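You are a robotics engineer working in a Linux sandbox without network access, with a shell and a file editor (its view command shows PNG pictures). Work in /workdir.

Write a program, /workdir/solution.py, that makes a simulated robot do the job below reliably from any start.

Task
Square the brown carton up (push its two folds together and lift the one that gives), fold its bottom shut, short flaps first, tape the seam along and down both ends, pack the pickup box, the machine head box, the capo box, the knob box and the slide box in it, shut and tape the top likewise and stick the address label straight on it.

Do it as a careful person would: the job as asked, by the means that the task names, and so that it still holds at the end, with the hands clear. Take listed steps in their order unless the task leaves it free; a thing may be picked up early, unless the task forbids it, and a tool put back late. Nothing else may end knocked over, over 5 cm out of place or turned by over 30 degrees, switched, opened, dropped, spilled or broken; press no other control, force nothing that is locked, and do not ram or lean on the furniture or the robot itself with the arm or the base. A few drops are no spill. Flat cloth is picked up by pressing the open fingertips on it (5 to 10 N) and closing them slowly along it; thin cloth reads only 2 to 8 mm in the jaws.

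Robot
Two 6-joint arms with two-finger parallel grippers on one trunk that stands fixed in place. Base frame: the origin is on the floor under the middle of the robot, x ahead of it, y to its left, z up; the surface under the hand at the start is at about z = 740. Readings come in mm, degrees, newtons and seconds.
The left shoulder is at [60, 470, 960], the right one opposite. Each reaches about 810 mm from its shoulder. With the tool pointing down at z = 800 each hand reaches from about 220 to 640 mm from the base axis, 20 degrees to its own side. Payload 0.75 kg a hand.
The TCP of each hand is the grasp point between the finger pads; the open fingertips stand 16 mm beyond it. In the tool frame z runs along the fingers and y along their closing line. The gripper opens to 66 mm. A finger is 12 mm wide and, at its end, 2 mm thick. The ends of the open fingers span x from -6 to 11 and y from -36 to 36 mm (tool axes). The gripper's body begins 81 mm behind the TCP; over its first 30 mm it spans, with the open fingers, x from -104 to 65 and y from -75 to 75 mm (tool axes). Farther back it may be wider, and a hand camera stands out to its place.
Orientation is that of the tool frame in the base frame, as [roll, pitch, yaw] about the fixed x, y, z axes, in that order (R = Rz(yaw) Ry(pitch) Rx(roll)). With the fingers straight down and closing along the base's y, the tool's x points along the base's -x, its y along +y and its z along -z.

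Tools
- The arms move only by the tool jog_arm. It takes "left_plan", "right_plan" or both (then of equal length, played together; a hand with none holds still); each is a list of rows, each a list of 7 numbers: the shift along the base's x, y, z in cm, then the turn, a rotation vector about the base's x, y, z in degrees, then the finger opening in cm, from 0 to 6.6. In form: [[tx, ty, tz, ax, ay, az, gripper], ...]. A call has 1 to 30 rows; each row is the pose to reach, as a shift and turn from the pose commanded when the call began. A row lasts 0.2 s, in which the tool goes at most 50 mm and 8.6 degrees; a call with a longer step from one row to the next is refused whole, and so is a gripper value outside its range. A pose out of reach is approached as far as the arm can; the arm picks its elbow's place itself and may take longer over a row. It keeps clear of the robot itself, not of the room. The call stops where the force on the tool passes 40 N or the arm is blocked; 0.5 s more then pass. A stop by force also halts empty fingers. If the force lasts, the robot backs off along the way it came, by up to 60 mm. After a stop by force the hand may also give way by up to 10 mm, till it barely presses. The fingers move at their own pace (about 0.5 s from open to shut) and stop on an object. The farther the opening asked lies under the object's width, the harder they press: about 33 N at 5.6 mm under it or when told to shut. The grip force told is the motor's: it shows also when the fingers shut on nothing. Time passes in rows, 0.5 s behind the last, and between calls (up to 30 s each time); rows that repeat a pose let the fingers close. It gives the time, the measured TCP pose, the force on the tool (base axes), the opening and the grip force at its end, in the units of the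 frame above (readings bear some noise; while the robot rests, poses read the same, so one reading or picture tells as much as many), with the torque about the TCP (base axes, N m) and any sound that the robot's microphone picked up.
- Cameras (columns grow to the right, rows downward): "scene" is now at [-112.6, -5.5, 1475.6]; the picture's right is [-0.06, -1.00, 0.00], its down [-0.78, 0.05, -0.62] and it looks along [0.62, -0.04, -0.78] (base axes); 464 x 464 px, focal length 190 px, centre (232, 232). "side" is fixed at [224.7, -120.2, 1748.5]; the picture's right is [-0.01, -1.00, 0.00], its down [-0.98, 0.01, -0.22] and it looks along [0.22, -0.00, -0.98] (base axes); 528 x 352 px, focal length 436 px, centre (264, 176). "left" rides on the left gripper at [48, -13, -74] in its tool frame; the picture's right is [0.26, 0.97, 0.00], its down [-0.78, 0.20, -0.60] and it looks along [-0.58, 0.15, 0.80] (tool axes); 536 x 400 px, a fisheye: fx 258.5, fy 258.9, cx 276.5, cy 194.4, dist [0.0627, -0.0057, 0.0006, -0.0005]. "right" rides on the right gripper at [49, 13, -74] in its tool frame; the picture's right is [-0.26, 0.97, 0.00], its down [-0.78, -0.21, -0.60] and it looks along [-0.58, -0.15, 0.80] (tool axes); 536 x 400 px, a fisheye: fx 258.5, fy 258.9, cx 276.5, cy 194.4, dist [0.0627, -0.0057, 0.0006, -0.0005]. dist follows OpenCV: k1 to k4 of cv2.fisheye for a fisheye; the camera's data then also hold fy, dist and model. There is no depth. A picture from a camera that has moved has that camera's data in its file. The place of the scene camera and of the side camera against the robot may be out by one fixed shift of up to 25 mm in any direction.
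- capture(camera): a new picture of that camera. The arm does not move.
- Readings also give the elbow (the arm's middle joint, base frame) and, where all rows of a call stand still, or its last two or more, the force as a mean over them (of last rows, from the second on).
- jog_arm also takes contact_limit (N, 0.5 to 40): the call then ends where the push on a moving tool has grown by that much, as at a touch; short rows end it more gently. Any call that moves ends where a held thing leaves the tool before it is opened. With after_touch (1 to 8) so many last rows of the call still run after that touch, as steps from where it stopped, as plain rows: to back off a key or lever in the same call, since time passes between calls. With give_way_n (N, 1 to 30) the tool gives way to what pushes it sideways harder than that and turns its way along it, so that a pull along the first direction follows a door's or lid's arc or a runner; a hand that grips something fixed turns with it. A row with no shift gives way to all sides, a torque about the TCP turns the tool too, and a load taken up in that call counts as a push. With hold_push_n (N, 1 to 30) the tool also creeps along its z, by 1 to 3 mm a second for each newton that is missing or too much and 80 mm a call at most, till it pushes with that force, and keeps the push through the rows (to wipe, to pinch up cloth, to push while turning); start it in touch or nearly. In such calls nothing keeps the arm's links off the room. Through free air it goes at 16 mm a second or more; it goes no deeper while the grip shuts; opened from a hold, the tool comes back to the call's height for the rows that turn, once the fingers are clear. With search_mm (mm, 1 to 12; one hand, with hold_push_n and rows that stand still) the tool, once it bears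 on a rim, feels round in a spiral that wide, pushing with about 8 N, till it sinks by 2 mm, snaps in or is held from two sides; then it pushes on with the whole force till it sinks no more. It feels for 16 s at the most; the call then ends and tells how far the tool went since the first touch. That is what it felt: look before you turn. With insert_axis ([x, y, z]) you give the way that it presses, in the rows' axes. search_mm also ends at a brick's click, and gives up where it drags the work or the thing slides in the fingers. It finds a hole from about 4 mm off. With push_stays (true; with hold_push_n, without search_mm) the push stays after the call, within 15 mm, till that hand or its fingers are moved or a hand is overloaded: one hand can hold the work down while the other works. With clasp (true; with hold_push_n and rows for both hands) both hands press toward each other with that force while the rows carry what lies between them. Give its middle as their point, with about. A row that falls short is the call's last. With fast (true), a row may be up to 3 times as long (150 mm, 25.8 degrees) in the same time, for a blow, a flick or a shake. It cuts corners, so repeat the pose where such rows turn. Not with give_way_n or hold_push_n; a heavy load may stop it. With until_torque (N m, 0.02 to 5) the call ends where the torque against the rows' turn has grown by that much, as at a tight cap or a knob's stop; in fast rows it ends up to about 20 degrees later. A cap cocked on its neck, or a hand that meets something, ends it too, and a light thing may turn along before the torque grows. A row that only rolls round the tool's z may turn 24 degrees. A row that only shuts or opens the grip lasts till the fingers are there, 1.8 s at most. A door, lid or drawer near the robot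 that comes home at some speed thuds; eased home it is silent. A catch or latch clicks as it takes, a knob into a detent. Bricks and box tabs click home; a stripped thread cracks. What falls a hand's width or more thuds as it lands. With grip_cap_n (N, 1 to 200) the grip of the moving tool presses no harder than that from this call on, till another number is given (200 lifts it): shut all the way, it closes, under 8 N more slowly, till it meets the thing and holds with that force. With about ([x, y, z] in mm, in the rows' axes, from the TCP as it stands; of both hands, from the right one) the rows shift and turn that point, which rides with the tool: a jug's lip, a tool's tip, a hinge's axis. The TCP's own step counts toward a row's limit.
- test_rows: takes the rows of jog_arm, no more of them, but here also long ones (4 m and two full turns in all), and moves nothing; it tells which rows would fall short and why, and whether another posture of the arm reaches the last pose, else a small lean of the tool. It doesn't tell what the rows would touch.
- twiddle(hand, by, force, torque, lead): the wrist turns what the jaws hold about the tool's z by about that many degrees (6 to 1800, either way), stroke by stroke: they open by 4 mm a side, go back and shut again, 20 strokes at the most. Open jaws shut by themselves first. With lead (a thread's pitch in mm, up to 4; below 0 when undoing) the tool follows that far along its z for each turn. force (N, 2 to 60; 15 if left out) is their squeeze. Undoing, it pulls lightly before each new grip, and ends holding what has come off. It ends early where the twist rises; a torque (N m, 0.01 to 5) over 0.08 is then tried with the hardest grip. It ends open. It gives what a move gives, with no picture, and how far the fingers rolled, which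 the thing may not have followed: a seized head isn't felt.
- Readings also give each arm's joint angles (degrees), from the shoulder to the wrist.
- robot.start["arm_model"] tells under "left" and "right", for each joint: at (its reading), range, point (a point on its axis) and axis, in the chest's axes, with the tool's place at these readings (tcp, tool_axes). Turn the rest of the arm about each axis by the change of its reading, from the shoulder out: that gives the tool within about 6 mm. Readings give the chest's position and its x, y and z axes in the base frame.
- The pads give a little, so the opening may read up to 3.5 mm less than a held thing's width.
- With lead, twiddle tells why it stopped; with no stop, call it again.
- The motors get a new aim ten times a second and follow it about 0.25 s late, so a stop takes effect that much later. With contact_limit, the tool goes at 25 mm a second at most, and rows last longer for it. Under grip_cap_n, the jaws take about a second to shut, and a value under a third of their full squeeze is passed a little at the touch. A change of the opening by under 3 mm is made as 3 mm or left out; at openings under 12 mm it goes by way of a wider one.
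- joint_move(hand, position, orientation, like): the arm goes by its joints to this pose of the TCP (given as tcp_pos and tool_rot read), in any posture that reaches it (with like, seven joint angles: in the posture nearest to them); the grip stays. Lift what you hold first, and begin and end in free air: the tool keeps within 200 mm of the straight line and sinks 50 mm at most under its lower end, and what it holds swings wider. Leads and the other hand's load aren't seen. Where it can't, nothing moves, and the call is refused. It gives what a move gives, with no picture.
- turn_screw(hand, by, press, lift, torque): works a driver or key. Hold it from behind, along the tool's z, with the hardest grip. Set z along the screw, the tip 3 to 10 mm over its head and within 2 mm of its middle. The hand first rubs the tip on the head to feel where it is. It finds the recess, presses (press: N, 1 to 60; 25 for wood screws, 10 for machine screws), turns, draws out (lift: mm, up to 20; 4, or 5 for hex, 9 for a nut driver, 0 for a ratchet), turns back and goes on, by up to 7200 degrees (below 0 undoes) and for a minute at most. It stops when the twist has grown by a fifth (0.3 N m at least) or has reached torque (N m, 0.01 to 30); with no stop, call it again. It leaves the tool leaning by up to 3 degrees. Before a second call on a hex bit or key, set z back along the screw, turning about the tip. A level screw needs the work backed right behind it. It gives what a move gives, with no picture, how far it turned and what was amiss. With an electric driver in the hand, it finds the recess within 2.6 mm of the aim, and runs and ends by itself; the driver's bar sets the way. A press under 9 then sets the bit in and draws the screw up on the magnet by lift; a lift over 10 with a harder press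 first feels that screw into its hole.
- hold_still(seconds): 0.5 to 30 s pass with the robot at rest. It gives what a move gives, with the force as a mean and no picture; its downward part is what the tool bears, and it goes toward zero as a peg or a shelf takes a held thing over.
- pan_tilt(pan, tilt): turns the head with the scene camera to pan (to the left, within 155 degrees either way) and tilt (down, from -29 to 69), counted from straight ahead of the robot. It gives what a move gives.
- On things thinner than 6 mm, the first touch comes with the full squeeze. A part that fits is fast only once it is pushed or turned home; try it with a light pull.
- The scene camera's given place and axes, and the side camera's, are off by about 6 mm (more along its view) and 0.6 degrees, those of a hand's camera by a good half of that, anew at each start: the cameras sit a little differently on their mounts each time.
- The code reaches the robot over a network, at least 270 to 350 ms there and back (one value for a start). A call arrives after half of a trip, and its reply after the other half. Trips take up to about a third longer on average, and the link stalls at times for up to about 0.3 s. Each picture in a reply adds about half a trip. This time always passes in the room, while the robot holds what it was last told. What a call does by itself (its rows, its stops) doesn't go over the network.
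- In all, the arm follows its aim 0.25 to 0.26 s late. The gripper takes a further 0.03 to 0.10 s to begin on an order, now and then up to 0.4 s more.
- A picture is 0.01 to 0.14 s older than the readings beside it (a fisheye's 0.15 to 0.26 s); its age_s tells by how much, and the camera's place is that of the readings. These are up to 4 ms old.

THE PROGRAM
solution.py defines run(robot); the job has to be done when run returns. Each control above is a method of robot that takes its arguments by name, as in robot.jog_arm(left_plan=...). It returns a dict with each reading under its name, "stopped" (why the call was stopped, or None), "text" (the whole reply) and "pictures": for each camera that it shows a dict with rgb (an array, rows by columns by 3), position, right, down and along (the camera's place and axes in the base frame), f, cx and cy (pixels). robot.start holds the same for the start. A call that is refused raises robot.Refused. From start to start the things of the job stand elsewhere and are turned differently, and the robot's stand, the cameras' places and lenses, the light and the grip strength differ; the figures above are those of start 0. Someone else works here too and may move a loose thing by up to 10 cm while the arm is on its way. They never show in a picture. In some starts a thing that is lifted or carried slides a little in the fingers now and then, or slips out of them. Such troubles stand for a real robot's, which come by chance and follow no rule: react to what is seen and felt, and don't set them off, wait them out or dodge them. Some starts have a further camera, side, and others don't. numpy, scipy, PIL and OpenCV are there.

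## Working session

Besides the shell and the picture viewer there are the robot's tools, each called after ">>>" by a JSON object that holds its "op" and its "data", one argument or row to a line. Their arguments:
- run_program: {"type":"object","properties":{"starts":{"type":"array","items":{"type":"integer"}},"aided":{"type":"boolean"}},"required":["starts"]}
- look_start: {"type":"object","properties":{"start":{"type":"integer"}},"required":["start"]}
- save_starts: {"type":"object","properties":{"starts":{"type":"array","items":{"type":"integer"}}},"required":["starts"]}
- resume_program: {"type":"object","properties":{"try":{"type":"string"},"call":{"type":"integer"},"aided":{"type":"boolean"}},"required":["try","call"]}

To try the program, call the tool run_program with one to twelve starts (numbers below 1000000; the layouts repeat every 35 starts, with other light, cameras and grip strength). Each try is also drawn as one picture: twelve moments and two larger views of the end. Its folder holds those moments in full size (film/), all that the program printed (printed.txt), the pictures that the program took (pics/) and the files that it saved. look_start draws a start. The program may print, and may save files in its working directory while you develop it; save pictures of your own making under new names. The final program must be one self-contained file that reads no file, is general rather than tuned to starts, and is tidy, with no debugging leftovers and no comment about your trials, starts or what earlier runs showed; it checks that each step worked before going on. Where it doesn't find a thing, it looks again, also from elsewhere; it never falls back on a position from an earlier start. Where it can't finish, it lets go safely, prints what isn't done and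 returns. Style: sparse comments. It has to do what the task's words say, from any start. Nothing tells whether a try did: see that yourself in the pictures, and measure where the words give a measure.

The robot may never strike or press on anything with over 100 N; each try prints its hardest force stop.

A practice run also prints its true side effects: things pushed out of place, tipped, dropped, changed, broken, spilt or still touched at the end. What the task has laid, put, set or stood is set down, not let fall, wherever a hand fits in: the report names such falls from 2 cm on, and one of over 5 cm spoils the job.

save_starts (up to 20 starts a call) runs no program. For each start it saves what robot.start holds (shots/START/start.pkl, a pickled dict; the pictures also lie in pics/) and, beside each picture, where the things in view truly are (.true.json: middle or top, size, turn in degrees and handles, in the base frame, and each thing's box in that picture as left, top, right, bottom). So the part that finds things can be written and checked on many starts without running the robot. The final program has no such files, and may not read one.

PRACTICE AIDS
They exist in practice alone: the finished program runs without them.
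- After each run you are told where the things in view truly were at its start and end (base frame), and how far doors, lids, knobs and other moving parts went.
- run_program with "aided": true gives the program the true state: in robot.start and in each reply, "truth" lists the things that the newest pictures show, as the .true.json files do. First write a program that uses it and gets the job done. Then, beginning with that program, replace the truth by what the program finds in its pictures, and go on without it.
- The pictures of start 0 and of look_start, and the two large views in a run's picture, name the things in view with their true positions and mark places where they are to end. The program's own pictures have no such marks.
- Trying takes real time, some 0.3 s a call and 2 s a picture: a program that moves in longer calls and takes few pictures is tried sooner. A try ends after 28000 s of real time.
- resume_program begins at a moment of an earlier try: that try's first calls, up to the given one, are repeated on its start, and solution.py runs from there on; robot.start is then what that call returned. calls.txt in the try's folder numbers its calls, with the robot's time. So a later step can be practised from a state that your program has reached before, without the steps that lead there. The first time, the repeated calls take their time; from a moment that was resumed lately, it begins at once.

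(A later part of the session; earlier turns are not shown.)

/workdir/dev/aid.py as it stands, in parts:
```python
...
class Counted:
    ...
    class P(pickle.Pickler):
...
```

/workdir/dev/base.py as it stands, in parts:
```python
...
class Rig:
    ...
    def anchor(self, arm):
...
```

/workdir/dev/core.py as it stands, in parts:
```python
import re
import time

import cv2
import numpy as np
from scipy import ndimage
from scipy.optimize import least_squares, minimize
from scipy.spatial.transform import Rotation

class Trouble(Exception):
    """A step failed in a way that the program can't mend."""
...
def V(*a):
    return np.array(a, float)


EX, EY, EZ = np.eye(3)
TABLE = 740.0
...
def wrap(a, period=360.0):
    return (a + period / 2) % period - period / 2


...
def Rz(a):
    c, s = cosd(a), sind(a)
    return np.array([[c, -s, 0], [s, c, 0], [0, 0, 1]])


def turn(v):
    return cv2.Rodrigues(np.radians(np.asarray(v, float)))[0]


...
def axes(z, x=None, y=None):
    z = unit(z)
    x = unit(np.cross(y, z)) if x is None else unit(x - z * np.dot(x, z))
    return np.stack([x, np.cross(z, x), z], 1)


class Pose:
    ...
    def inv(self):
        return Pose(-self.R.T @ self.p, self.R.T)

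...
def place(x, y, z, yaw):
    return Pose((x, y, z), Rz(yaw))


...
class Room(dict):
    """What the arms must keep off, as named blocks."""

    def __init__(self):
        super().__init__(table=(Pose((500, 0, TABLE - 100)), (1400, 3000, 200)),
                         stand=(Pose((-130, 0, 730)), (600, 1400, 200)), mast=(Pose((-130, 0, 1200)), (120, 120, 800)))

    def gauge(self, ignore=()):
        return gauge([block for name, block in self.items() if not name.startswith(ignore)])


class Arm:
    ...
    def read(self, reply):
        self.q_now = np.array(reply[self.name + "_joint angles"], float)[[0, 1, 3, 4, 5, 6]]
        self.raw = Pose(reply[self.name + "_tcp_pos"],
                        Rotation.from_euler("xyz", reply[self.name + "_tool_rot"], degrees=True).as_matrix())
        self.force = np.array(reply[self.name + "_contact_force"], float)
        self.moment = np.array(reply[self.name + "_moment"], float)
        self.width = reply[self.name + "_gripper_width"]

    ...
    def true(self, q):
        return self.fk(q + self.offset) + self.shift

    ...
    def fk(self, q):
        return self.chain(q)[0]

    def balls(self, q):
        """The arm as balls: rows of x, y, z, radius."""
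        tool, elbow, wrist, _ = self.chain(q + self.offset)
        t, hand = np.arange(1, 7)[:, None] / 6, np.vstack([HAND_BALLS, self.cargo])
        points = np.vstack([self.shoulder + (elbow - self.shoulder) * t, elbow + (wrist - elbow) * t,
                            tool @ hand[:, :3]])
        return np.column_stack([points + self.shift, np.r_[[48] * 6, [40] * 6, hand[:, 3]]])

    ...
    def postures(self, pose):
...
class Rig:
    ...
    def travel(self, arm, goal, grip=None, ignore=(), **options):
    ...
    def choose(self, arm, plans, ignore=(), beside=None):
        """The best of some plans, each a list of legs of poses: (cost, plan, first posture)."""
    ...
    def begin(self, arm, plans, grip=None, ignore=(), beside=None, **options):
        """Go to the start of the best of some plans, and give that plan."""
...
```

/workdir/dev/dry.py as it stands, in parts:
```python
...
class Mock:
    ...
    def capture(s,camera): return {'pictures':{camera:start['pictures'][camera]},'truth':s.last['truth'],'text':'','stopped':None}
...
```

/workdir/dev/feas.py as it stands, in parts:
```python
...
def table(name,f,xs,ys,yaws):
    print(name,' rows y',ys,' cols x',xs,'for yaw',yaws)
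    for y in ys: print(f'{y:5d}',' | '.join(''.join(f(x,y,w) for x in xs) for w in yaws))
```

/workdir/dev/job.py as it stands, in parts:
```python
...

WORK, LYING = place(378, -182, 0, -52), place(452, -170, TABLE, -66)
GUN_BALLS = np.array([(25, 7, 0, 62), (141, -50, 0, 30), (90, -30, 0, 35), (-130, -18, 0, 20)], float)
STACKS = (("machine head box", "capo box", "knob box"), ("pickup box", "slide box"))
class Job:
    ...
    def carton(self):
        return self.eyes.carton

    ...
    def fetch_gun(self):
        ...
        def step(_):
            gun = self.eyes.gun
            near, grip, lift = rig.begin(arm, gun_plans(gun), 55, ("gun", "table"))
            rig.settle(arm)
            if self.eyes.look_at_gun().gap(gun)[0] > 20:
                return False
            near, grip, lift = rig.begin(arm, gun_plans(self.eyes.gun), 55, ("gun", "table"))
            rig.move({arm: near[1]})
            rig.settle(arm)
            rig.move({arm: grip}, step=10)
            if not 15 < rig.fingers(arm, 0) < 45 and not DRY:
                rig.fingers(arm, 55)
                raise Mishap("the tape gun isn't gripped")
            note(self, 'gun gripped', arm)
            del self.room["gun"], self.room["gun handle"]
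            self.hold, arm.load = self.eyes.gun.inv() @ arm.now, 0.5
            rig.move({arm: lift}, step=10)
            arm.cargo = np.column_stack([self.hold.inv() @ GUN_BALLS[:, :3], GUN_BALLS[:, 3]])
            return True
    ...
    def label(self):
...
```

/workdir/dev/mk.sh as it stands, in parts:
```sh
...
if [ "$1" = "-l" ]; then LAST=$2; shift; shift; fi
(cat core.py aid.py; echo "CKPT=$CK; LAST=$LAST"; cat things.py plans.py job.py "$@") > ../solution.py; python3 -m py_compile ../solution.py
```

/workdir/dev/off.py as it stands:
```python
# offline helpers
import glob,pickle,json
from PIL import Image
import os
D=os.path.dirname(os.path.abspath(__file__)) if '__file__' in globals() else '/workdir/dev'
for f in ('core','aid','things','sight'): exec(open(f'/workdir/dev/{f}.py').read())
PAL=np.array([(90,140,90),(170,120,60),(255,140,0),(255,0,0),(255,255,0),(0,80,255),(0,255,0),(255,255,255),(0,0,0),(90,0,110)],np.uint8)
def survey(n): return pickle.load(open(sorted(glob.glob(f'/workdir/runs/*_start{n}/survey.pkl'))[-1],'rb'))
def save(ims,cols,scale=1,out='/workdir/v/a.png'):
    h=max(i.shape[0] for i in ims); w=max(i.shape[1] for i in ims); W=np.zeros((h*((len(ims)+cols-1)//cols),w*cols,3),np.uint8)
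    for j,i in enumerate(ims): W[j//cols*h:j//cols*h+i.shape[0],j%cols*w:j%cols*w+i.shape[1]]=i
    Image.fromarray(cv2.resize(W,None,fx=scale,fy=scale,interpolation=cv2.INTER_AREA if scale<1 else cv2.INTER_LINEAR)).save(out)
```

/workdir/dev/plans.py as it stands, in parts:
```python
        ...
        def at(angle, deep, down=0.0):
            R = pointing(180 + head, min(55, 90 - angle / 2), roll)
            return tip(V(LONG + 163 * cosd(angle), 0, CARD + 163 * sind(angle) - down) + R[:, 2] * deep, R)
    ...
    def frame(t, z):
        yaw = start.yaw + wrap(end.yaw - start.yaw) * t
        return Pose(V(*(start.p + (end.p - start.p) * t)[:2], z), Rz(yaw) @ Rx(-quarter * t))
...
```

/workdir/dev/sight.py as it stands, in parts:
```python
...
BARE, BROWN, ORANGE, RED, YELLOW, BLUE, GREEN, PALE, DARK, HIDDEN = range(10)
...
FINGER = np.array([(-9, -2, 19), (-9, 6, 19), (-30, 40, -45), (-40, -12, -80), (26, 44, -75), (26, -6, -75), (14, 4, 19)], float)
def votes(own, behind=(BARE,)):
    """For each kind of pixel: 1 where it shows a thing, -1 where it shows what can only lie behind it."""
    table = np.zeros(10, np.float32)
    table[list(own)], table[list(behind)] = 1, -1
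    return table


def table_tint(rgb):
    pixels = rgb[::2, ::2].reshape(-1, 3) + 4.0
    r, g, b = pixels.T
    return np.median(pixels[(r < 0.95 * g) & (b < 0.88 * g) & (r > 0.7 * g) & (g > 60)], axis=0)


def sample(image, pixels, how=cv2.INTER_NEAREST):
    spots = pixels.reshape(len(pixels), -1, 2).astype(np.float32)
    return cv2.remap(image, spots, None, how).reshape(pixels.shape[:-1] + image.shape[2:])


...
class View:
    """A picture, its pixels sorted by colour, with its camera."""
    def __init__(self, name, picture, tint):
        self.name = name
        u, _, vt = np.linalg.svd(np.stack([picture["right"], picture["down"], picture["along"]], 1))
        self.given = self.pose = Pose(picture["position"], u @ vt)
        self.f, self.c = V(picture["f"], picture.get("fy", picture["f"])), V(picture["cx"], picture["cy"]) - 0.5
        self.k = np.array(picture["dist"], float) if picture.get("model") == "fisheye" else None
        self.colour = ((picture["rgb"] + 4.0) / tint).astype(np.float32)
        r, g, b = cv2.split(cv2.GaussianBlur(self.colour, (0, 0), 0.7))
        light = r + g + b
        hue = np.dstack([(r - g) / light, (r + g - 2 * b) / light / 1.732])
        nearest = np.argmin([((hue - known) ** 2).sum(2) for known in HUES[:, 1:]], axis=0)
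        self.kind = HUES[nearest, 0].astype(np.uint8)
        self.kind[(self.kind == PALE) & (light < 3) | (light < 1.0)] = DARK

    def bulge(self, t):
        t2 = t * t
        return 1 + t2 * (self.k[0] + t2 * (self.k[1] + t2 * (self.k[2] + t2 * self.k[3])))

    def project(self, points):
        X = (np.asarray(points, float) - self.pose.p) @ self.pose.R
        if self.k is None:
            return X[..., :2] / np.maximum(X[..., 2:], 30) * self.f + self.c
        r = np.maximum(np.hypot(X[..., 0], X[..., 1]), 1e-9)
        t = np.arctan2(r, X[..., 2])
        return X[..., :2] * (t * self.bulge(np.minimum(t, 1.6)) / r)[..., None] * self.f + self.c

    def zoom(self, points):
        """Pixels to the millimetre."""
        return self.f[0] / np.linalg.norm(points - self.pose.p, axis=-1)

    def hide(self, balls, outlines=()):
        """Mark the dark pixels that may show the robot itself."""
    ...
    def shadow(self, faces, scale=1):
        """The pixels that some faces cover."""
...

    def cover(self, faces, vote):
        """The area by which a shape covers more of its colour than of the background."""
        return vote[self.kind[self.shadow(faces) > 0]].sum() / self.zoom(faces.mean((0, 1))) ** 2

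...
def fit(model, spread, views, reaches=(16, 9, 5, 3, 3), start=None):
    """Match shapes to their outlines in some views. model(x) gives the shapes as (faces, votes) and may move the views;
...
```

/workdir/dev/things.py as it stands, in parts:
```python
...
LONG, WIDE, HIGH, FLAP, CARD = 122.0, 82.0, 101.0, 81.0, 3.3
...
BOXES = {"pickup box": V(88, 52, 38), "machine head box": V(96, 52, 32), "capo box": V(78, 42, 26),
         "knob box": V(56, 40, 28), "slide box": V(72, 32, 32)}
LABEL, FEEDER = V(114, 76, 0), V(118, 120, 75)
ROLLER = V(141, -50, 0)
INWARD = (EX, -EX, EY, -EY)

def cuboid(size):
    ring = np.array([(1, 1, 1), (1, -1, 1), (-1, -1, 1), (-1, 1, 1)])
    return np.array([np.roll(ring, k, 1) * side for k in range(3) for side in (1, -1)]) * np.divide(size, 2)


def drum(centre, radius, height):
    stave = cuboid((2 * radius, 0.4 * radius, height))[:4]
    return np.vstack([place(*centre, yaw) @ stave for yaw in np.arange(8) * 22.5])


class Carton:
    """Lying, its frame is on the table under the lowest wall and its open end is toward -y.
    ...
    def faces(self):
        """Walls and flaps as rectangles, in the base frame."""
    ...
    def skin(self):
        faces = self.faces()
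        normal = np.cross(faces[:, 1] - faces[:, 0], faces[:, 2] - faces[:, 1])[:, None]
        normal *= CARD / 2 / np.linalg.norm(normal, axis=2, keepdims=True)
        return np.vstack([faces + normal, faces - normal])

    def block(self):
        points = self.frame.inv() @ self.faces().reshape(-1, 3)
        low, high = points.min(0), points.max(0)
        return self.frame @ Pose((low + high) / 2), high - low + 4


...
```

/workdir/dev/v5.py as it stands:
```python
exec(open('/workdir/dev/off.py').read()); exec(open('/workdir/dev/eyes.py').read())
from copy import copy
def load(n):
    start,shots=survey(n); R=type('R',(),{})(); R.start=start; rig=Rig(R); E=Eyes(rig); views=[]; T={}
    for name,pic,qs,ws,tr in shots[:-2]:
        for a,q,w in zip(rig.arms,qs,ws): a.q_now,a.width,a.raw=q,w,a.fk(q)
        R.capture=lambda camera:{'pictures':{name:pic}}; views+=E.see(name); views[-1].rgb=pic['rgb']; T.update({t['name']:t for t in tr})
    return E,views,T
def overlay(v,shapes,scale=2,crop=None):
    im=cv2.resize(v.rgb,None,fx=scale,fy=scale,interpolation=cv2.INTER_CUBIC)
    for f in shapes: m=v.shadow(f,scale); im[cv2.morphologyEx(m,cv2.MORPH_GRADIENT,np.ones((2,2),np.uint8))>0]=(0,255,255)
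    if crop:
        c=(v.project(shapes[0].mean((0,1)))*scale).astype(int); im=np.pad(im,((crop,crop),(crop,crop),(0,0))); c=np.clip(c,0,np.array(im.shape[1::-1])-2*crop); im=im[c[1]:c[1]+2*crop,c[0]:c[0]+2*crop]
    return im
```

View /workdir/v/a.png

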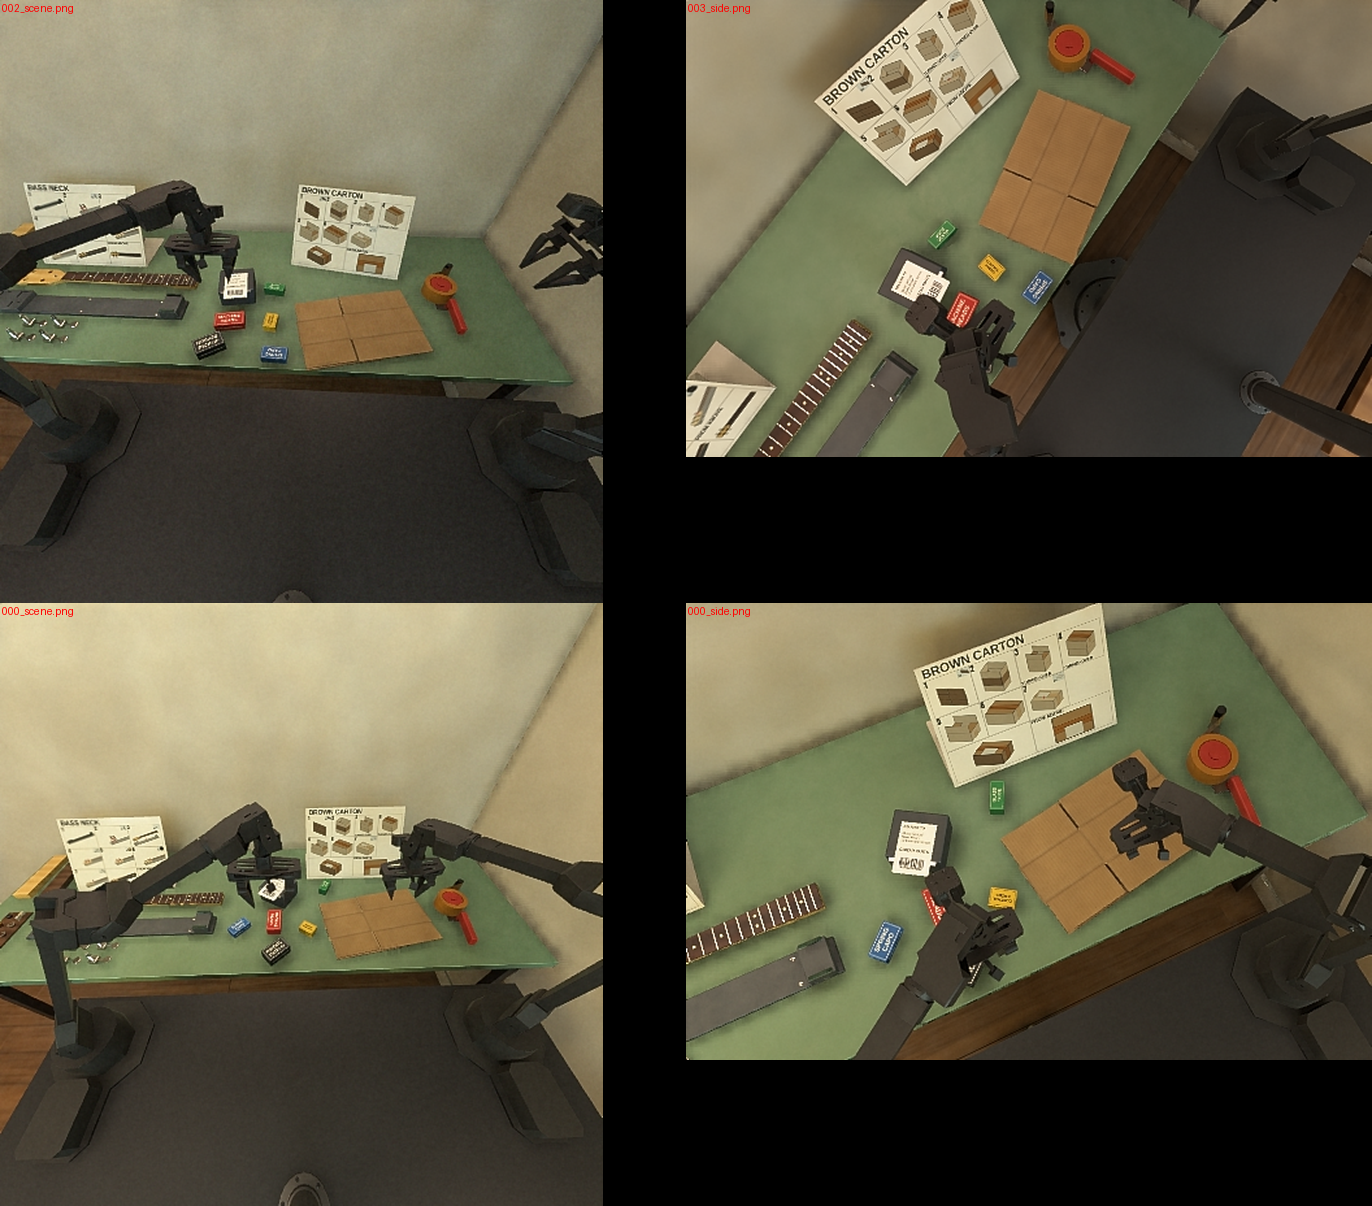

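```bash
cd /workdir/dev; python3 - <<'EOF'
import re
c=open('core.py').read()
c=c.replace('''from scipy.optimize import least_squares, minimize
from scipy.spatial.transform import Rotation''','''from scipy.spatial import cKDTree
from scipy.spatial.transform import Rotation''').replace('import re\nimport time\n','import re\nfrom contextlib import suppress\nfrom copy import copy\nfrom itertools import islice, product\n')
c=c.replace('''    """What the arms must keep off, as named blocks."""''','''    """What the arms must keep off: named blocks, and points that fill all else that stands on the table."""''')
c=c.replace('''mast=(Pose((-130, 0, 1200)), (120, 120, 800)))

    def gauge(self, ignore=()):
        return gauge([block for name, block in self.items() if not name.startswith(ignore)])''','''mast=(Pose((-130, 0, 1200)), (120, 120, 800)))
        self.clutter = cKDTree(np.zeros((1, 3)))

    def gauge(self, ignore=()):
        gaps = gauge([block for name, block in self.items() if not name.startswith(ignore)])
        return lambda balls: np.minimum(gaps(balls), self.clutter.query(balls[:, :3], distance_upper_bound=100)[0] - balls[:, 3])''')
open('core.py','w').write(c)

s=open('sight.py').read()
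s=s.replace('''    def zoom(self, points):''','''    def ground(self):
        """Where each pixel's ray meets the table's plane."""
        slopes = (np.dstack(np.indices(self.kind.shape)[::-1]) - self.c) / self.f
        if self.k is not None:
            t, r = np.linspace(0, 1.5, 200), np.linalg.norm(slopes, axis=2, keepdims=True) + 1e-9
            slopes *= np.interp(r, t * self.bulge(t), np.tan(t)) / r
        rays = slopes @ self.pose.R.T[:2] + self.pose.R[:, 2]
        return self.pose.p + rays * (self.pose.p[2] - TABLE) / np.maximum(-rays[..., 2:], 0.05)

    def zoom(self, points):''')
s=s.replace('''    def cover(self, faces, vote):
        """The area by which a shape covers more of its colour than of the background."""
        return vote[self.kind[self.shadow(faces) > 0]].sum() / self.zoom(faces.mean((0, 1))) ** 2''','''    def cover(self, faces, vote):
        """By how many pixels a shape covers more of its colour than of the background."""
        return cv2.calcHist([self.kind], [0], self.shadow(faces), [10], [0, 10]).ravel() @ vote''')
open('sight.py','w').write(s)

t=open('things.py').read()
t=t.replace('''LABEL, FEEDER = V(114, 76, 0), V(118, 120, 75)
ROLLER = V(141, -50, 0)''','''LABEL, FEEDER = V(114, 76, 0), V(118, 120, 75)
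ROLL, ROLLER = V(34.5, 8, 0), V(141, -50, 0)
WORK, LYING = place(378, -182, 0, -52), place(452, -170, TABLE, -66)''')
open('things.py','w').write(t)
j=open('job.py').read()
j=j.replace('WORK, LYING = place(378, -182, 0, -52), place(452, -170, TABLE, -66)\n','').replace('(25, 7, 0, 62), (141, -50, 0, 30)','(*ROLL, 62), (*ROLLER, 30)')
open('job.py','w').write(j)
EOF
cat > eyes.py <<'EOF'


# ---------------------------------------------------------------- finding the things

CARTON_VOTES, FINGER_VOTES = votes([BROWN], (BARE, PALE)), votes([DARK, HIDDEN], range(DARK))
LABEL_VOTES, GUN_VOTES = votes([PALE], (BARE, DARK, BROWN, ORANGE)), votes([RED, ORANGE])
BOX_KINDS = dict(zip(BOXES, (DARK, RED, BLUE, YELLOW, GREEN)))
# The looks of things: their parts as (faces, votes).
FLAT = [(Carton(Pose((-WIDE, 0, 0)), skew=2).skin(), CARTON_VOTES)]
GUN = [(np.vstack([drum(ROLL, 53.6, 49), cuboid((129, 20, 30)) + V(-90, -18, -1)]), GUN_VOTES)]
STICKER = [(cuboid(LABEL)[:1], LABEL_VOTES)]
DISPENSER = STICKER + [(cuboid(FEEDER) + V(26, 0, -FEEDER[2] / 2), votes([DARK]))]
FINGERTIP = np.array([(-1.5, 0, 16), (8.7, 0.2, 16), (14.8, 15.5, -16), (-12.2, 2.7, -16)])
GRID = np.dstack(np.meshgrid(np.arange(150.0, 900, 5), np.arange(-950.0, 700, 5), [0.0], indexing="ij"))
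CAMERAS = ("scene", "side", "left", "right")
# How far the cameras' mounts, and the arms' joints and feet, may be off.
ERRORS = np.r_[[12, 12, 12, .5, .5, .5] * 2, [1.5, 1.5, 1.5, .25, .25, .25] * 2, [.8, .8, .8, 2.5, 2.5, 2.5, 4, 4, 4] * 2]


def slid(pose, x):
    return pose @ place(x[0], x[1], 0, x[2])


def posed(pose, parts):
    return [(pose @ faces, vote) for faces, vote in parts]


def both_fingers(points, opening):
    return np.array([(points + EY * opening / 2) * V(1, side, 1) for side in (1, -1)])


def charted(chart, points):
    return sample(chart.astype(np.uint8), (points[..., 1::-1] - GRID[0, 0, 1::-1]) / 5) > 0


def footprint(blocks, margin):
    points = (GRID + EZ * (TABLE + 3)).reshape(-1, 3)
    gaps = gauge([(Pose(V(*pose.p[:2], TABLE), pose.R), size) for pose, size in blocks])
    return gaps(np.column_stack([points, np.full(len(points), margin)])).reshape(GRID.shape[:2]) < 0


def tally(views, vote, z):
    """A map of the table: the mean vote of the views on each point at a height."""
    total, count = 0.0, 0.5
    for view in views:
        kind = sample(view.kind + 1, view.project(GRID + EZ * z))
        total = total + np.r_[0, vote][kind]
        count = count + ((kind > 0) & (kind != HIDDEN + 1))
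    return total / count


def empty(views, points):
    """Which points some view looks through to the bare table."""
    bare = lambda view: cv2.erode((view.kind == BARE).astype(np.uint8), np.ones((3, 3)))
    return sum(sample(bare(view), view.project(points)) for view in views) > len(views) // 12


def peaks(chart, size, count):
    """The places on a map that stand out most as blobs of a size."""
    chart = ndimage.gaussian_filter(chart, size / 20) - ndimage.gaussian_filter(np.maximum(chart, 0), size / 6)
    tops = chart == ndimage.maximum_filter(chart, int(size / 5))
    return GRID[tops][np.argsort(-chart[tops])[:count]]


class Match:
    """Where a thing was found, and how much of its outline the pictures bear out and belie."""

    def __init__(self, thing, met, missed):
        self.thing, self.met, self.missed = thing, met, missed
        self.score, self.share = met - missed, met / (met + missed + 1)


def locate(parts, guesses, views, reaches=(16, 9, 5, 3, 3)):
    """The best match of a thing that rests on something, from some first guesses."""
    def match(guess, reaches):
        x, met, missed = fit(lambda x: posed(slid(guess, x), parts), V(25, 25, 15), views, reaches)
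        return Match(slid(guess, x), met, missed)
    if len(guesses) > 1:
        cover = lambda guess: sum(view.cover(*part) for view in views for part in posed(guess, parts))
        guesses = sorted(guesses, key=cover, reverse=True)[:max(2, len(guesses) // 3)]
        guesses = [max((match(guess, reaches[:-1]) for guess in guesses), key=lambda m: m.score).thing]
    return match(guesses[0], reaches)


class Eyes:
    def __init__(self, rig):
        self.rig, self.room, self.arms = rig, rig.room, {arm.name: arm for arm in rig.arms}
        pictures = rig.robot.start["pictures"]
        self.tints = {name: table_tint(picture["rgb"]) for name, picture in pictures.items()}
        self.fixed = [name for name in CAMERAS[:2] if name in pictures]
        self.lens = {name: arm.raw.inv() @ V(*pictures[name]["position"]) for name, arm in self.arms.items()}
        self.mounts, self.errors = {name: Pose() for name in CAMERAS}, np.zeros(len(ERRORS))
        self.nominal = dict(self.mounts)
        self.boxes, self.sizes = {}, dict(BOXES)
        self.carton = self.before = self.label = self.gun = self.gun_home = self.top = self.free = None

    # -- cameras

    def see(self, *names):
        views = []
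        for name in names or (*self.fixed, *self.arms):
            view = View(name, self.rig.robot.capture(camera=name)["pictures"][name], self.tints[name])
            fingers, arm = (), self.arms.get(name)
            if arm:
                view.q, view.opening, view.tool = arm.q_now, arm.width, arm.raw
                fingers = arm.now @ both_fingers(FINGER, arm.width)
            self.seat(view)
            view.hide(np.vstack([other.balls(other.q_now)[:11 if other is arm else None] for other in self.rig.arms]), fingers)
            if self.top is not None:
                self.hide_floor(view)
            views.append(view)
        return views

    def hide_floor(self, view):
        ground = view.ground()
        view.kind[(view.kind == BROWN) & (ground[..., 0] < 420) & ~charted(self.top, ground)] = HIDDEN

    def seat(self, view):
        view.pose = view.given @ self.mounts[view.name]
        if view.name in self.arms:
            arm = self.arms[view.name]
            view.pose = arm.true(view.q) @ arm.fk(view.q).inv() @ view.pose

    def facing(self, arm, eye, target, roll):
        """The tool pose that puts a hand's camera at a point, with the target clear of the fingers."""
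        sight = Pose(self.lens[arm.name], axes(V(-0.3, 0.08 * arm.side, 0.95), x=EX))
        return Pose(eye, axes(target - eye, x=-EZ) @ Rz(roll)) @ sight.inv()

    def aim(self, arm, target, eyes):
        rolls = (0, 30, -30, 60, -60, 90, -90, 135, -135, 180)
        self.rig.begin(arm, [[[self.facing(arm, eye, target, roll)]] for eye in eyes for roll in rolls], 66)

    def stand_back(self, *arms):
        for arm in arms or self.rig.arms:
            eye = V(340, 240, 1090) if arm.side > 0 else V(330, -560, 1130)
            if np.linalg.norm(arm.aim @ self.lens[arm.name] - eye) > 60 or arm.grip < 66:
                self.aim(arm, WORK @ V(0, 0, 830), [eye, eye + V(-30, 30 * arm.side, 20)])

    # -- the survey

    def survey(self):
        """Find the things, the errors of the arms and cameras, and the free room."""
        self.room.update(low=(Pose((500, 0, 760)), (600, 2000, 200)), tall=(Pose((850, 0, 870)), (440, 2000, 280)))
        self.stand_back()
        for _ in range(3):
            views = self.see()
            self.find_table(views[:len(self.fixed)])
            flat = self.search(FLAT, TABLE, 260, views[:len(self.fixed)], range(-120, 60, 30), reaches=(12, 8, 5, 3)).thing
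            for arm in self.rig.arms:
                far = V(470, 170, TABLE) if arm.side > 0 else V(520, -560, TABLE)
                near, between, last = (flat.p + (far - flat.p) * share for share in (0.1, 0.5, 0.9))
                views += self.tour(arm, [near, between if arm.side > 0 else (flat.p + V(450, 100, TABLE)) / 2, last])
                self.stand_back(arm)
            if self.take_stock(views, flat):
                del self.room["low"], self.room["tall"]
                return
        raise Trouble("not all things of the job are to be seen")

    def tour(self, arm, targets):
        """Pictures from a hand in many postures."""
        low, high = (V(200, -40, 990), V(500, 380, 1130)) if arm.side > 0 else (V(200, -620, 990), V(520, -60, 1130))
        other, dice, views = self.rig.other(arm), self.rig.dice, []
        for _ in range(400):
            eye, target = dice.uniform(low, high), targets[len(views) % len(targets)]
            if len(views) < 9 and np.linalg.norm(eye - target) < 480:
                pose = self.facing(arm, eye, target, 100 * len(views) + dice.uniform(-40, 40))
                cost, _, q = self.rig.choose(arm, [[[pose]]], (), other.balls(other.q))
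                if cost < 8:
                    self.rig.travel(arm, q, 66)
                    views += self.see(arm.name)
        return views

    def find_table(self, views):
        bare = ndimage.binary_opening(tally(views, votes([BARE], ()), TABLE) > 0.3, iterations=2)
        patches = ndimage.label(bare)[0]
        large = bare & (np.bincount(patches.ravel())[patches] > 300)
        if not large.any():
            raise Trouble("the table isn't to be seen")
        hull = cv2.convexHull(np.argwhere(large)[:, ::-1].astype(np.int32))
        self.top = cv2.fillPoly(np.zeros(bare.shape, np.uint8), [hull], 1) > 0

    def search(self, parts, z, size, views, yaws, anchor=np.zeros(3), among=True, count=1, reaches=(16, 9, 5, 3, 3)):
        """Look for a thing all over the table. Its first part has a blob of some size at the anchor."""
        chart = np.where(self.top & among, tally(views, parts[0][1], z + anchor[2]), -0.5)
        return max((locate(parts, [place(*spot[:2], z, yaw) @ Pose(-anchor * V(1, 1, 0)) for yaw in yaws], views, reaches)
                    for spot in peaks(chart, size, count)), key=lambda match: match.score)

    def find_mount(self, views):
        """Where a hand's camera sits against its fingertips."""
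        views = [copy(view) for view in views]

        def model(x):
            for view in views:
                view.pose = view.tool.inv() @ view.given @ Pose(x[:3], turn(x[3:]))
            return [(both_fingers(FINGERTIP, views[0].opening), FINGER_VOTES)]
        x = fit(model, V(3.5, 3.5, 3.5, .15, .15, .15), views, (25, 14, 7, 4, 3))[0]
        return Pose(x[:3], turn(x[3:]))

    def calibrate(self, views, things, reaches):
        """Fit the errors of the cameras and arms together with the places of some things, each a (pose, parts)."""
        def model(x):
            for name, k in zip(CAMERAS, range(0, 24, 6)):
                self.mounts[name] = self.nominal[name] @ Pose(x[k:k + 3], turn(x[k + 3:k + 6]))
            for arm, k in zip(self.rig.arms, (24, 33)):
                arm.offset, arm.shift = x[k:k + 6], x[k + 6:k + 9]
            for view in views:
                self.seat(view)
            return sum((posed(slid(pose, x[42 + 3 * k:]), parts) for k, (pose, parts) in enumerate(things)), [])
        x, met, missed = fit(model, np.r_[ERRORS, [20, 20, 5] * len(things)], views, reaches,
                             np.r_[self.errors, [0, 0, 0] * len(things)])
        self.errors = x[:42]
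        return Match([slid(thing[0], x[42 + 3 * k:]) for k, thing in enumerate(things)], met, missed)

    def take_stock(self, views, flat):
        self.errors[:] = 0
        for name in self.arms:
            self.nominal[name] = self.find_mount([view for view in views if view.name == name][::2])
        flat, = self.calibrate(views, [(flat, FLAT)], (50, 35, 20, 10, 5)).thing
        self.find_table(views)
        self.carton = Carton(flat @ Pose((-WIDE, 0, 0)), skew=2)
        self.expect()
        found = [self.search_gun(views), self.search_label(views)]
        self.put_gun(found[0].thing)
        self.put_label(found[1].thing)
        found += [self.search_box(name, views) for name in BOXES]
        looks = [FLAT, GUN, DISPENSER] + [self.box_looks(name) for name in BOXES]
        whole = self.calibrate(views, list(zip([flat] + [match.thing for match in found], looks)), (10, 5, 3, 3))
        flat, self.gun_home, label, *boxes = whole.thing
        self.expect(frame=flat @ Pose((-WIDE, 0, 0)))
        self.put_gun(self.gun_home)
        self.put_label(label)
        for name, box in zip(BOXES, boxes):
            self.put_box(name, box)
        log('stock', round(whole.share, 2), [(round(m.met), round(m.missed)) for m in found], self.errors)
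        if whole.share < 0.75 or min(match.share for match in found) < 0.4:
            return False
        self.map_clutter(views)
        return True

    def map_clutter(self, views):
        """All that isn't seen to be empty, and is none of the job's things, is to be kept off."""
        loose = footprint([self.room[name] for name in ("carton", *BOXES)], 22)
        tools = footprint([self.room[name] for name in ("gun", "gun handle", "feeder")], 25)
        bare = empty(views, GRID + EZ * TABLE)
        top = ndimage.binary_erosion(self.top, iterations=3)
        self.free = top & (bare | loose)
        solid, points = ndimage.binary_opening(top & ~(bare | loose | tools))[::2, ::2], [np.zeros((1, 3))]
        for height in range(5, 280, 10):
            level = GRID[::2, ::2] + EZ * (TABLE + height)
            solid = solid & ~empty(views, level)
            points.append(level[ndimage.binary_opening(solid, np.ones((2, 2)))])
        self.room.clutter = cKDTree(np.vstack(points))

    def bare(self, balls):
        return charted(self.free, balls[None]).all()

    def besides(self, *names):
        return ~footprint([self.room[name] for name in names], 5)

    # -- the gun and the label

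    def put_gun(self, gun):
        self.gun = gun
        self.room.update({"gun": (gun @ Pose(ROLL), (108, 108, 58)), "gun handle": (gun @ Pose((0, -25, 0)), (306, 44, 32))})

    def search_gun(self, views):
        parts = [(GUN[0][0], votes([RED, ORANGE], (BARE, BROWN)))]
        return self.search(GUN, TABLE + 29, 110, views, range(0, 360, 30), ROLL + EZ * 20, self.besides("carton"), 2)

    def put_label(self, label):
        self.label = label
        self.room["feeder"] = (label @ Pose((14, 0, -37)), (142, 120, 76))

    def search_label(self, views):
        return self.search(DISPENSER, TABLE + FEEDER[2], 90, views, range(-60, 61, 30), count=5)

    # -- the boxes

    def box_looks(self, name):
        return [(cuboid(self.sizes[name]), votes([BOX_KINDS[name]]))]

    def put_box(self, name, box):
        self.boxes[name] = place(*box.p[:2], TABLE + self.sizes[name][2] / 2, box.yaw)
        self.room[name] = (self.boxes[name], self.sizes[name])

    def search_box(self, name, views):
        size = self.sizes[name]
        among = self.besides(*(other for other in ("feeder", "gun", "gun handle") if other in self.room))
        return self.search(self.box_looks(name), TABLE + size[2] / 2, size[0], views, range(0, 180, 30),
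                           EZ * size[2] / 4, among, 5 if BOX_KINDS[name] == DARK else 2)

    # -- the carton

    def expect(self, **state):
        self.carton = Carton(**{**vars(self.carton), **state})
        self.room["carton"] = self.carton.block()
EOF
cat > v7.py <<'EOF'
exec(open('/workdir/dev/v5.py').read())
import time,sys
log=print
ims=[]
for n in [int(a) for a in sys.argv[1:]] or (8,17,29,24,1,13,26):
    E,views,T=load(n); t0=time.time()
    E.find_table(views[:2]); m=E.search(FLAT,TABLE,260,views[:2],range(-120,60,30),reaches=(12,8,5,3)); t=T['brown carton inside']; F=place(*t['top'][:2],TABLE,t['yaw'])@Pose((82,44,0))
    print('==',n,'rough',m.thing.p-F.p,round(m.thing.yaw-F.yaw),round(m.share,2))
    for v in views: E.hide_floor(v)
    ok=E.take_stock(views,m.thing); G=E.carton.frame@Pose((82,0,0))@F.inv()
    d=lambda p,k,o=0,per=360: np.r_[(p.p-G@V(*T[k]['centre']))[:2],wrap(p.yaw-T[k]['yaw']-o-G.yaw,per)]
    print(ok,round(time.time()-t0,1),'s  carton',(G@F.p-F.p)[:2],round(G.yaw,1),'gun',d(E.gun,'red tape gun'),'label',d(E.label,'address label',90),*[d(E.boxes[k],k,0,180) for k in BOXES], [E.nominal[h].p for h in E.arms])
    H=np.zeros(GRID.shape[:2]); P=E.room.clutter.data[1:]; ij=np.round((P[:,:2]-GRID[0,0,:2])/5).astype(int)
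    np.maximum.at(H,(ij[:,0],ij[:,1]),P[:,2]-TABLE); H=ndimage.maximum_filter(H,2)
    im=np.zeros(H.shape+(3,),np.uint8); im[E.top]=(60,60,60)
    if ok: im[E.free]=(0,110,0)
    im[H>0]=cv2.applyColorMap((H*0.9).astype(np.uint8),cv2.COLORMAP_JET)[...,::-1][H>0]
    im[footprint([E.room[k] for k in ('carton','gun','gun handle','feeder',*BOXES)],0)]=(200,200,200)
    ims.append(np.pad(im[::-1,::-1],((2,2),(2,2),(0,0)),constant_values=255))
save(ims,2,2)
EOF
python3 v7.py 2>&1 | cut -c1-330
```

```text
== 8 rough [ 1.8 16.5  0. ] 1 0.98
stock 0.92 [(557, 21), (413, 225), (180, 83), (302, 10), (412, 2), (379, 6), (310, 33)] [ 11.3  -3.7  -5.2  -0.1   0.1  -0.1   5.8 -14.6   2.9   0.    0.2   0.4  -0.3  -1.1   0.7  -0.3  -0.2  -0.1  -0.4  -1.6   0.3  -0.   -0.1  -0.1  -0.7   0.8  -0.    2.   -1.7  -2.   -0.8   2.2   7.7
   0.1   0.4   0.3  -0.8  -0.9  -0.9   0.3   0.8   4.6]
True 8.0 s  carton [ 2.8 -0.6] 0.4 gun [-0.7 -0.2 -0.1] label [ 2.6 -0.5 -0.3] [ 2.1  1.4 -0.7] [2.6 0.5 0.2] [ 0.8  1.  -0.6] [ 1.2 -0.1 -0.5] [0.  0.2 0.4] [array([1.8, 1.7, 0.3]), array([ 4.4,  1.1, -0.2])]
== 17 rough [-12.5   1.2   0. ] 0 0.81
stock 0.9 [(403, 55), (631, 356), (8, 17), (474, 0), (439, 3), (295, 4), (377, 14)] [ -9.1  -5.5  12.8  -0.1  -0.4  -0.3 -13.   -4.6  -8.7   0.4  -0.1   0.2  -1.4   0.5   0.4   0.1   0.3   0.2   0.    1.2   0.7   0.2  -0.1  -0.1  -0.    0.2  -0.6  -0.3  -0.4  -0.7  -1.5   1.1  -1.5
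  -0.7  -0.4  -0.4   2.5  -0.8   2.3  -1.6  -2.3  -5.7]
False 7.8 s  carton [5. 2.] -0.1 gun [0.7 1.2 0.1] label [-3.5 -0.2 -0.4] [455.4 484.1   6.8] [-2.4 -0.9  0.3] [-1.8 -0.9  0.2] [-1.6 -0.   0.3] [-2.5 -0.6  0. ] [array([ 2.2,  0.4, -5.9]), array([-2.4, -3. , -7.4])]
== 29 rough [-11.6  11.4   0. ] 0 0.95
stock 0.91 [(470, 41), (436, 249), (21, 31), (388, 0), (409, 9), (244, 1), (350, 34)] [ 6.8 -7.3 -5.3  0.3  0.   0.6 12.4 -0.2 -0.4  0.2  0.1  0.4 -0.3  0.   0.   0.  -0.1 -0.1 -0.6  0.9 -1.3 -0.1  0.   0.1  0.8  0.4 -0.8 -1.2 -0.2  2.3 -5.9  1.  -0.1 -0.8  0.1  0.5  1.2  2.7  3.1
  5.2  1.2  3. ]
True 7.9 s  carton [-5.5 -0. ] -0.2 gun [0.2 0.7 0.3] label [ 0.3 -1.2  0.4] [-39.9 572.8 -75.5] [ 0.4 -1.3  0.2] [ 0.3 -1.3  0.2] [ 0.6 -0.6  0.1] [-0.6 -1.3 -0.3] [array([-5.6, -2.2,  4.1]), array([ 0.2, -4.7, -0.4])]
== 24 rough [3.3 6.8 0. ] 0 0.59
stock 0.89 [(514, 64), (338, 280), (50, 27), (199, 17), (392, 47), (209, 4), (265, 98)] [ 11.5 -11.7 -18.5  -0.2   0.5   0.3   8.9  -4.7  -2.1  -0.3  -0.3   0.1  -1.1   1.8  -1.6   0.2   0.2   0.2  -1.2  -0.2   1.5   0.1   0.    0.    1.5   0.6  -0.4  -5.5  -0.3  -3.8  -3.9  -2.7  -1.6
   0.3  -0.3  -0.   -1.2   3.    2.5   3.8   4.2  -3.1]
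True 7.3 s  carton [-1.9  4.2] 0.2 gun [-1.9  1.6 -0.3] label [ 1.5 -1.1 -1. ] [ 175.7 -930.5    2.5] [ 3.2  0.2 -1. ] [ 0.7 -0.2 -0.1] [ 3.   0.5 -0.5] [ 0.2 -1.3  0.4] [array([-1.6, -3. ,  0.4]), array([1.5, 0.1, 4.5])]
== 1 rough [-20.    0.6   0. ] 0 0.89
stock 0.89 [(520, 43), (460, 336), (32, 20), (302, 29), (405, 16), (425, 18), (386, 90)] [ -5.7 -15.    3.9   0.2  -0.4  -0.3  -5.6  -8.4  -3.7   0.1  -0.3   0.1  -1.3  -0.   -0.8  -0.4   0.1   0.1  -0.3   0.6   4.8   0.1  -0.    0.1   1.4   0.4   0.7  -4.3  -2.    0.6  -2.4  -1.7   3.3
  -0.5  -0.2  -0.1   0.8   1.6   2.3  -0.3   1.2  -2.2]
True 8.1 s  carton [-3.6  0.9] -0.6 gun [4.3 1.7 1. ] label [-3.3  0.4 -0.2] [  214.  -1041.8    89.3] [-3.7 -0.1  0.2] [-2.1  2.1  0.5] [-2.5  0.8  0.4] [-1.9 -0.7 -0.4] [array([-0.9,  0.6, -3. ]), array([ 5.7, -1.2, -4.2])]
== 13 rough [-14.8  19.6   0. ] 0 0.83
stock 0.86 [(455, 38), (433, 368), (233, 150), (519, 31), (172, 58), (426, 26), (237, 36)] [  5.3  -8.3  -5.7   0.   -0.3   0.7  11.4 -13.8  -6.2   0.1   0.1  -0.3  -0.7  -0.4  -0.2  -0.    0.    0.   -0.4  -0.5  -0.   -0.1  -0.1  -0.   -0.6   0.4  -0.6   2.5   2.6   3.    2.3   3.5   2.1
   1.5   0.3   0.2  -4.    0.4  -0.5  -3.4  -0.9   1.9]
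True 8.2 s  carton [-6.5 -1. ] -0.0 gun [3.6 1.1 1.1] label [-2.1  1.6 -0.4] [-3.3 -0.1 -0.1] [-2.4  0.7  0.6] [-1.9  0.3  0.4] [-0.9 -0.3  0.4] [-1.2  1.1 -0.3] [array([ 4. , -0. , -3.6]), array([ 0.3,  2.6, -3. ])]
== 26 rough [  7.9 -11.1   0. ] 0 0.89
stock 0.91 [(384, 50), (692, 312), (22, 16), (514, 0), (530, 4), (345, 0), (260, 45)] [ 2.3  6.1 -9.3 -0.   0.3  0.2 -6.   7.3 -5.9 -0.2 -0.1  0.1 -0.5  0.7 -0.8 -0.   0.1  0.1  1.  -0.4  0.9  0.5 -0.2 -0.1 -0.6  0.1  0.1  2.2  0.2 -2.9 -1.8  1.5  1.4 -1.2 -0.5  0.9  3.5  0.9  1.4
  4.6 -2.9  1.3]
True 7.9 s  carton [-4.8 -1.4] -0.2 gun [1.5 1.5 0.9] label [-2.  -0.1 -0.3] [  300.5 -1104.7    -0.5] [-0.9 -0.   0.2] [-0.9 -0.4  0.2] [-0.9 -0.4 -0.2] [-1.3 -0.5  0.2] [array([ 4.8, -0.3, -0.2]), array([ 3.7, -0.4,  2.2])]
```

View /workdir/v/a.png

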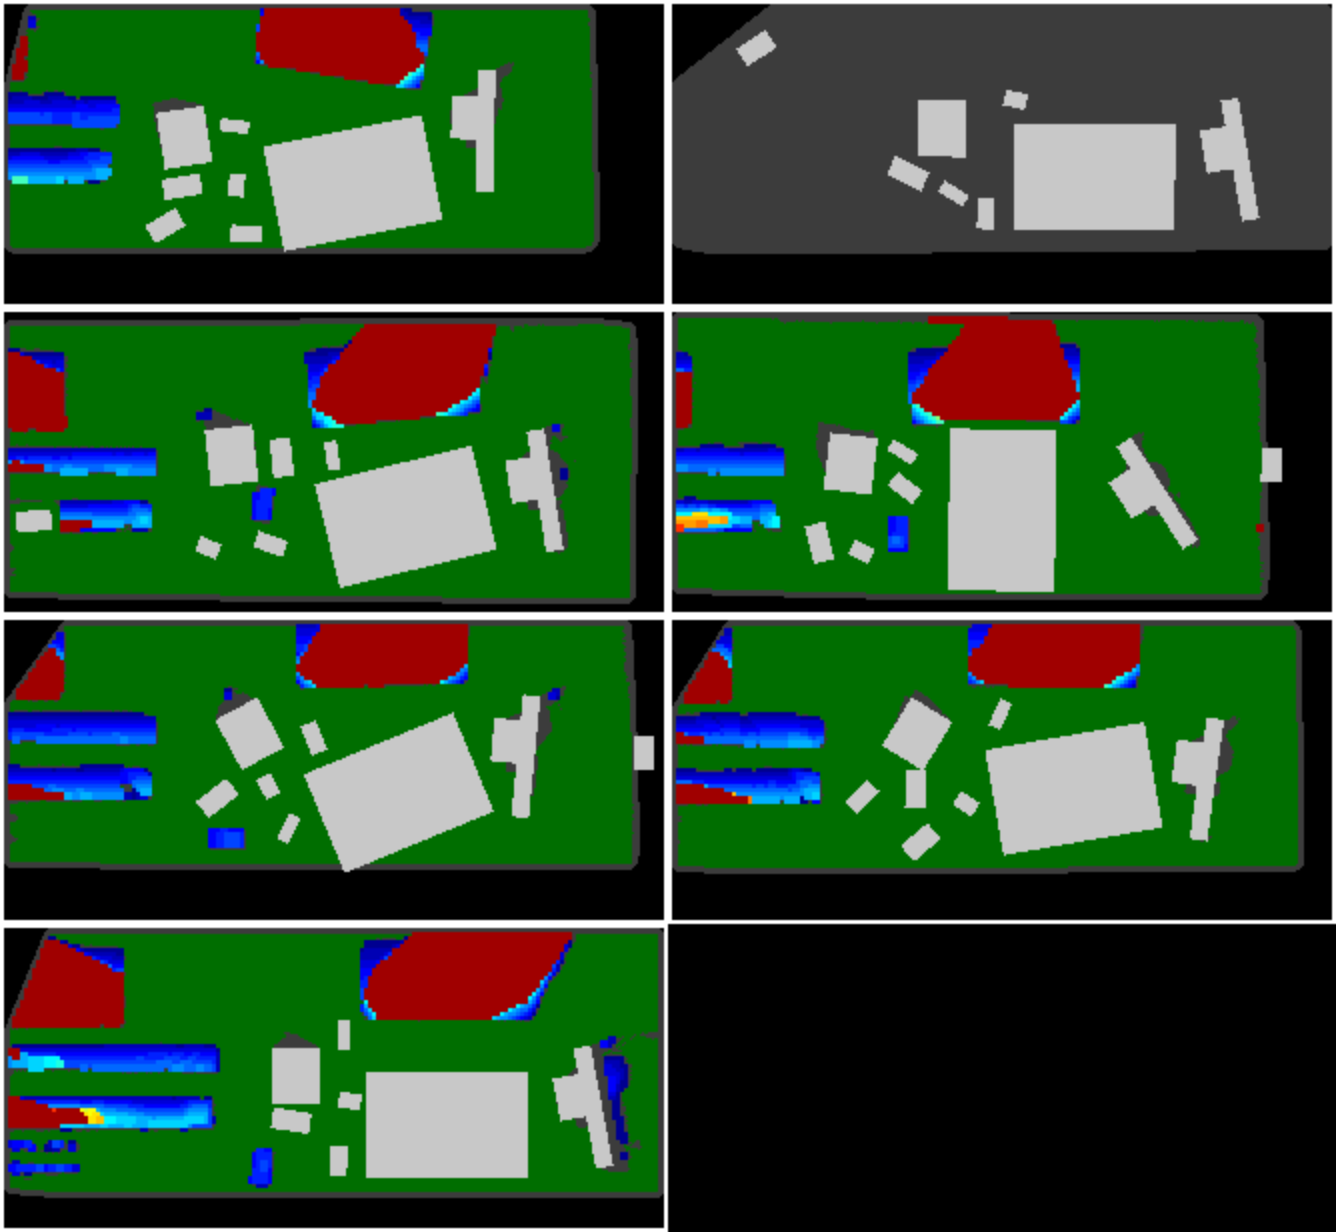

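```bash
cd /workdir/dev; cat > v8.py <<'EOF'
exec(open('/workdir/dev/v5.py').read())
ims=[]
def crop(v,p,im,r=70):
    c=v.project(p).astype(int); im=np.pad(im,((r,r),(r,r),(0,0))); c=np.clip(c,0,np.array(im.shape[1::-1])-2*r); return im[c[1]:c[1]+2*r,c[0]:c[0]+2*r]
for n in (17,29,24,1,26):
    E,views,T=load(n)
    for k in ('pickup box','address label'):
        p=V(*T[k]['centre']); near=sorted(views,key=lambda v:np.linalg.norm(v.project(p)-V(270,110))/200-v.zoom(p))[:2 if k[0]=='p' else 1]
        for v in near: ims+=[crop(v,p,v.rgb),crop(v,p,PAL[v.kind])]
save(ims,6,1.6)
EOF
python3 v8.py
```

```text
(no output)
```

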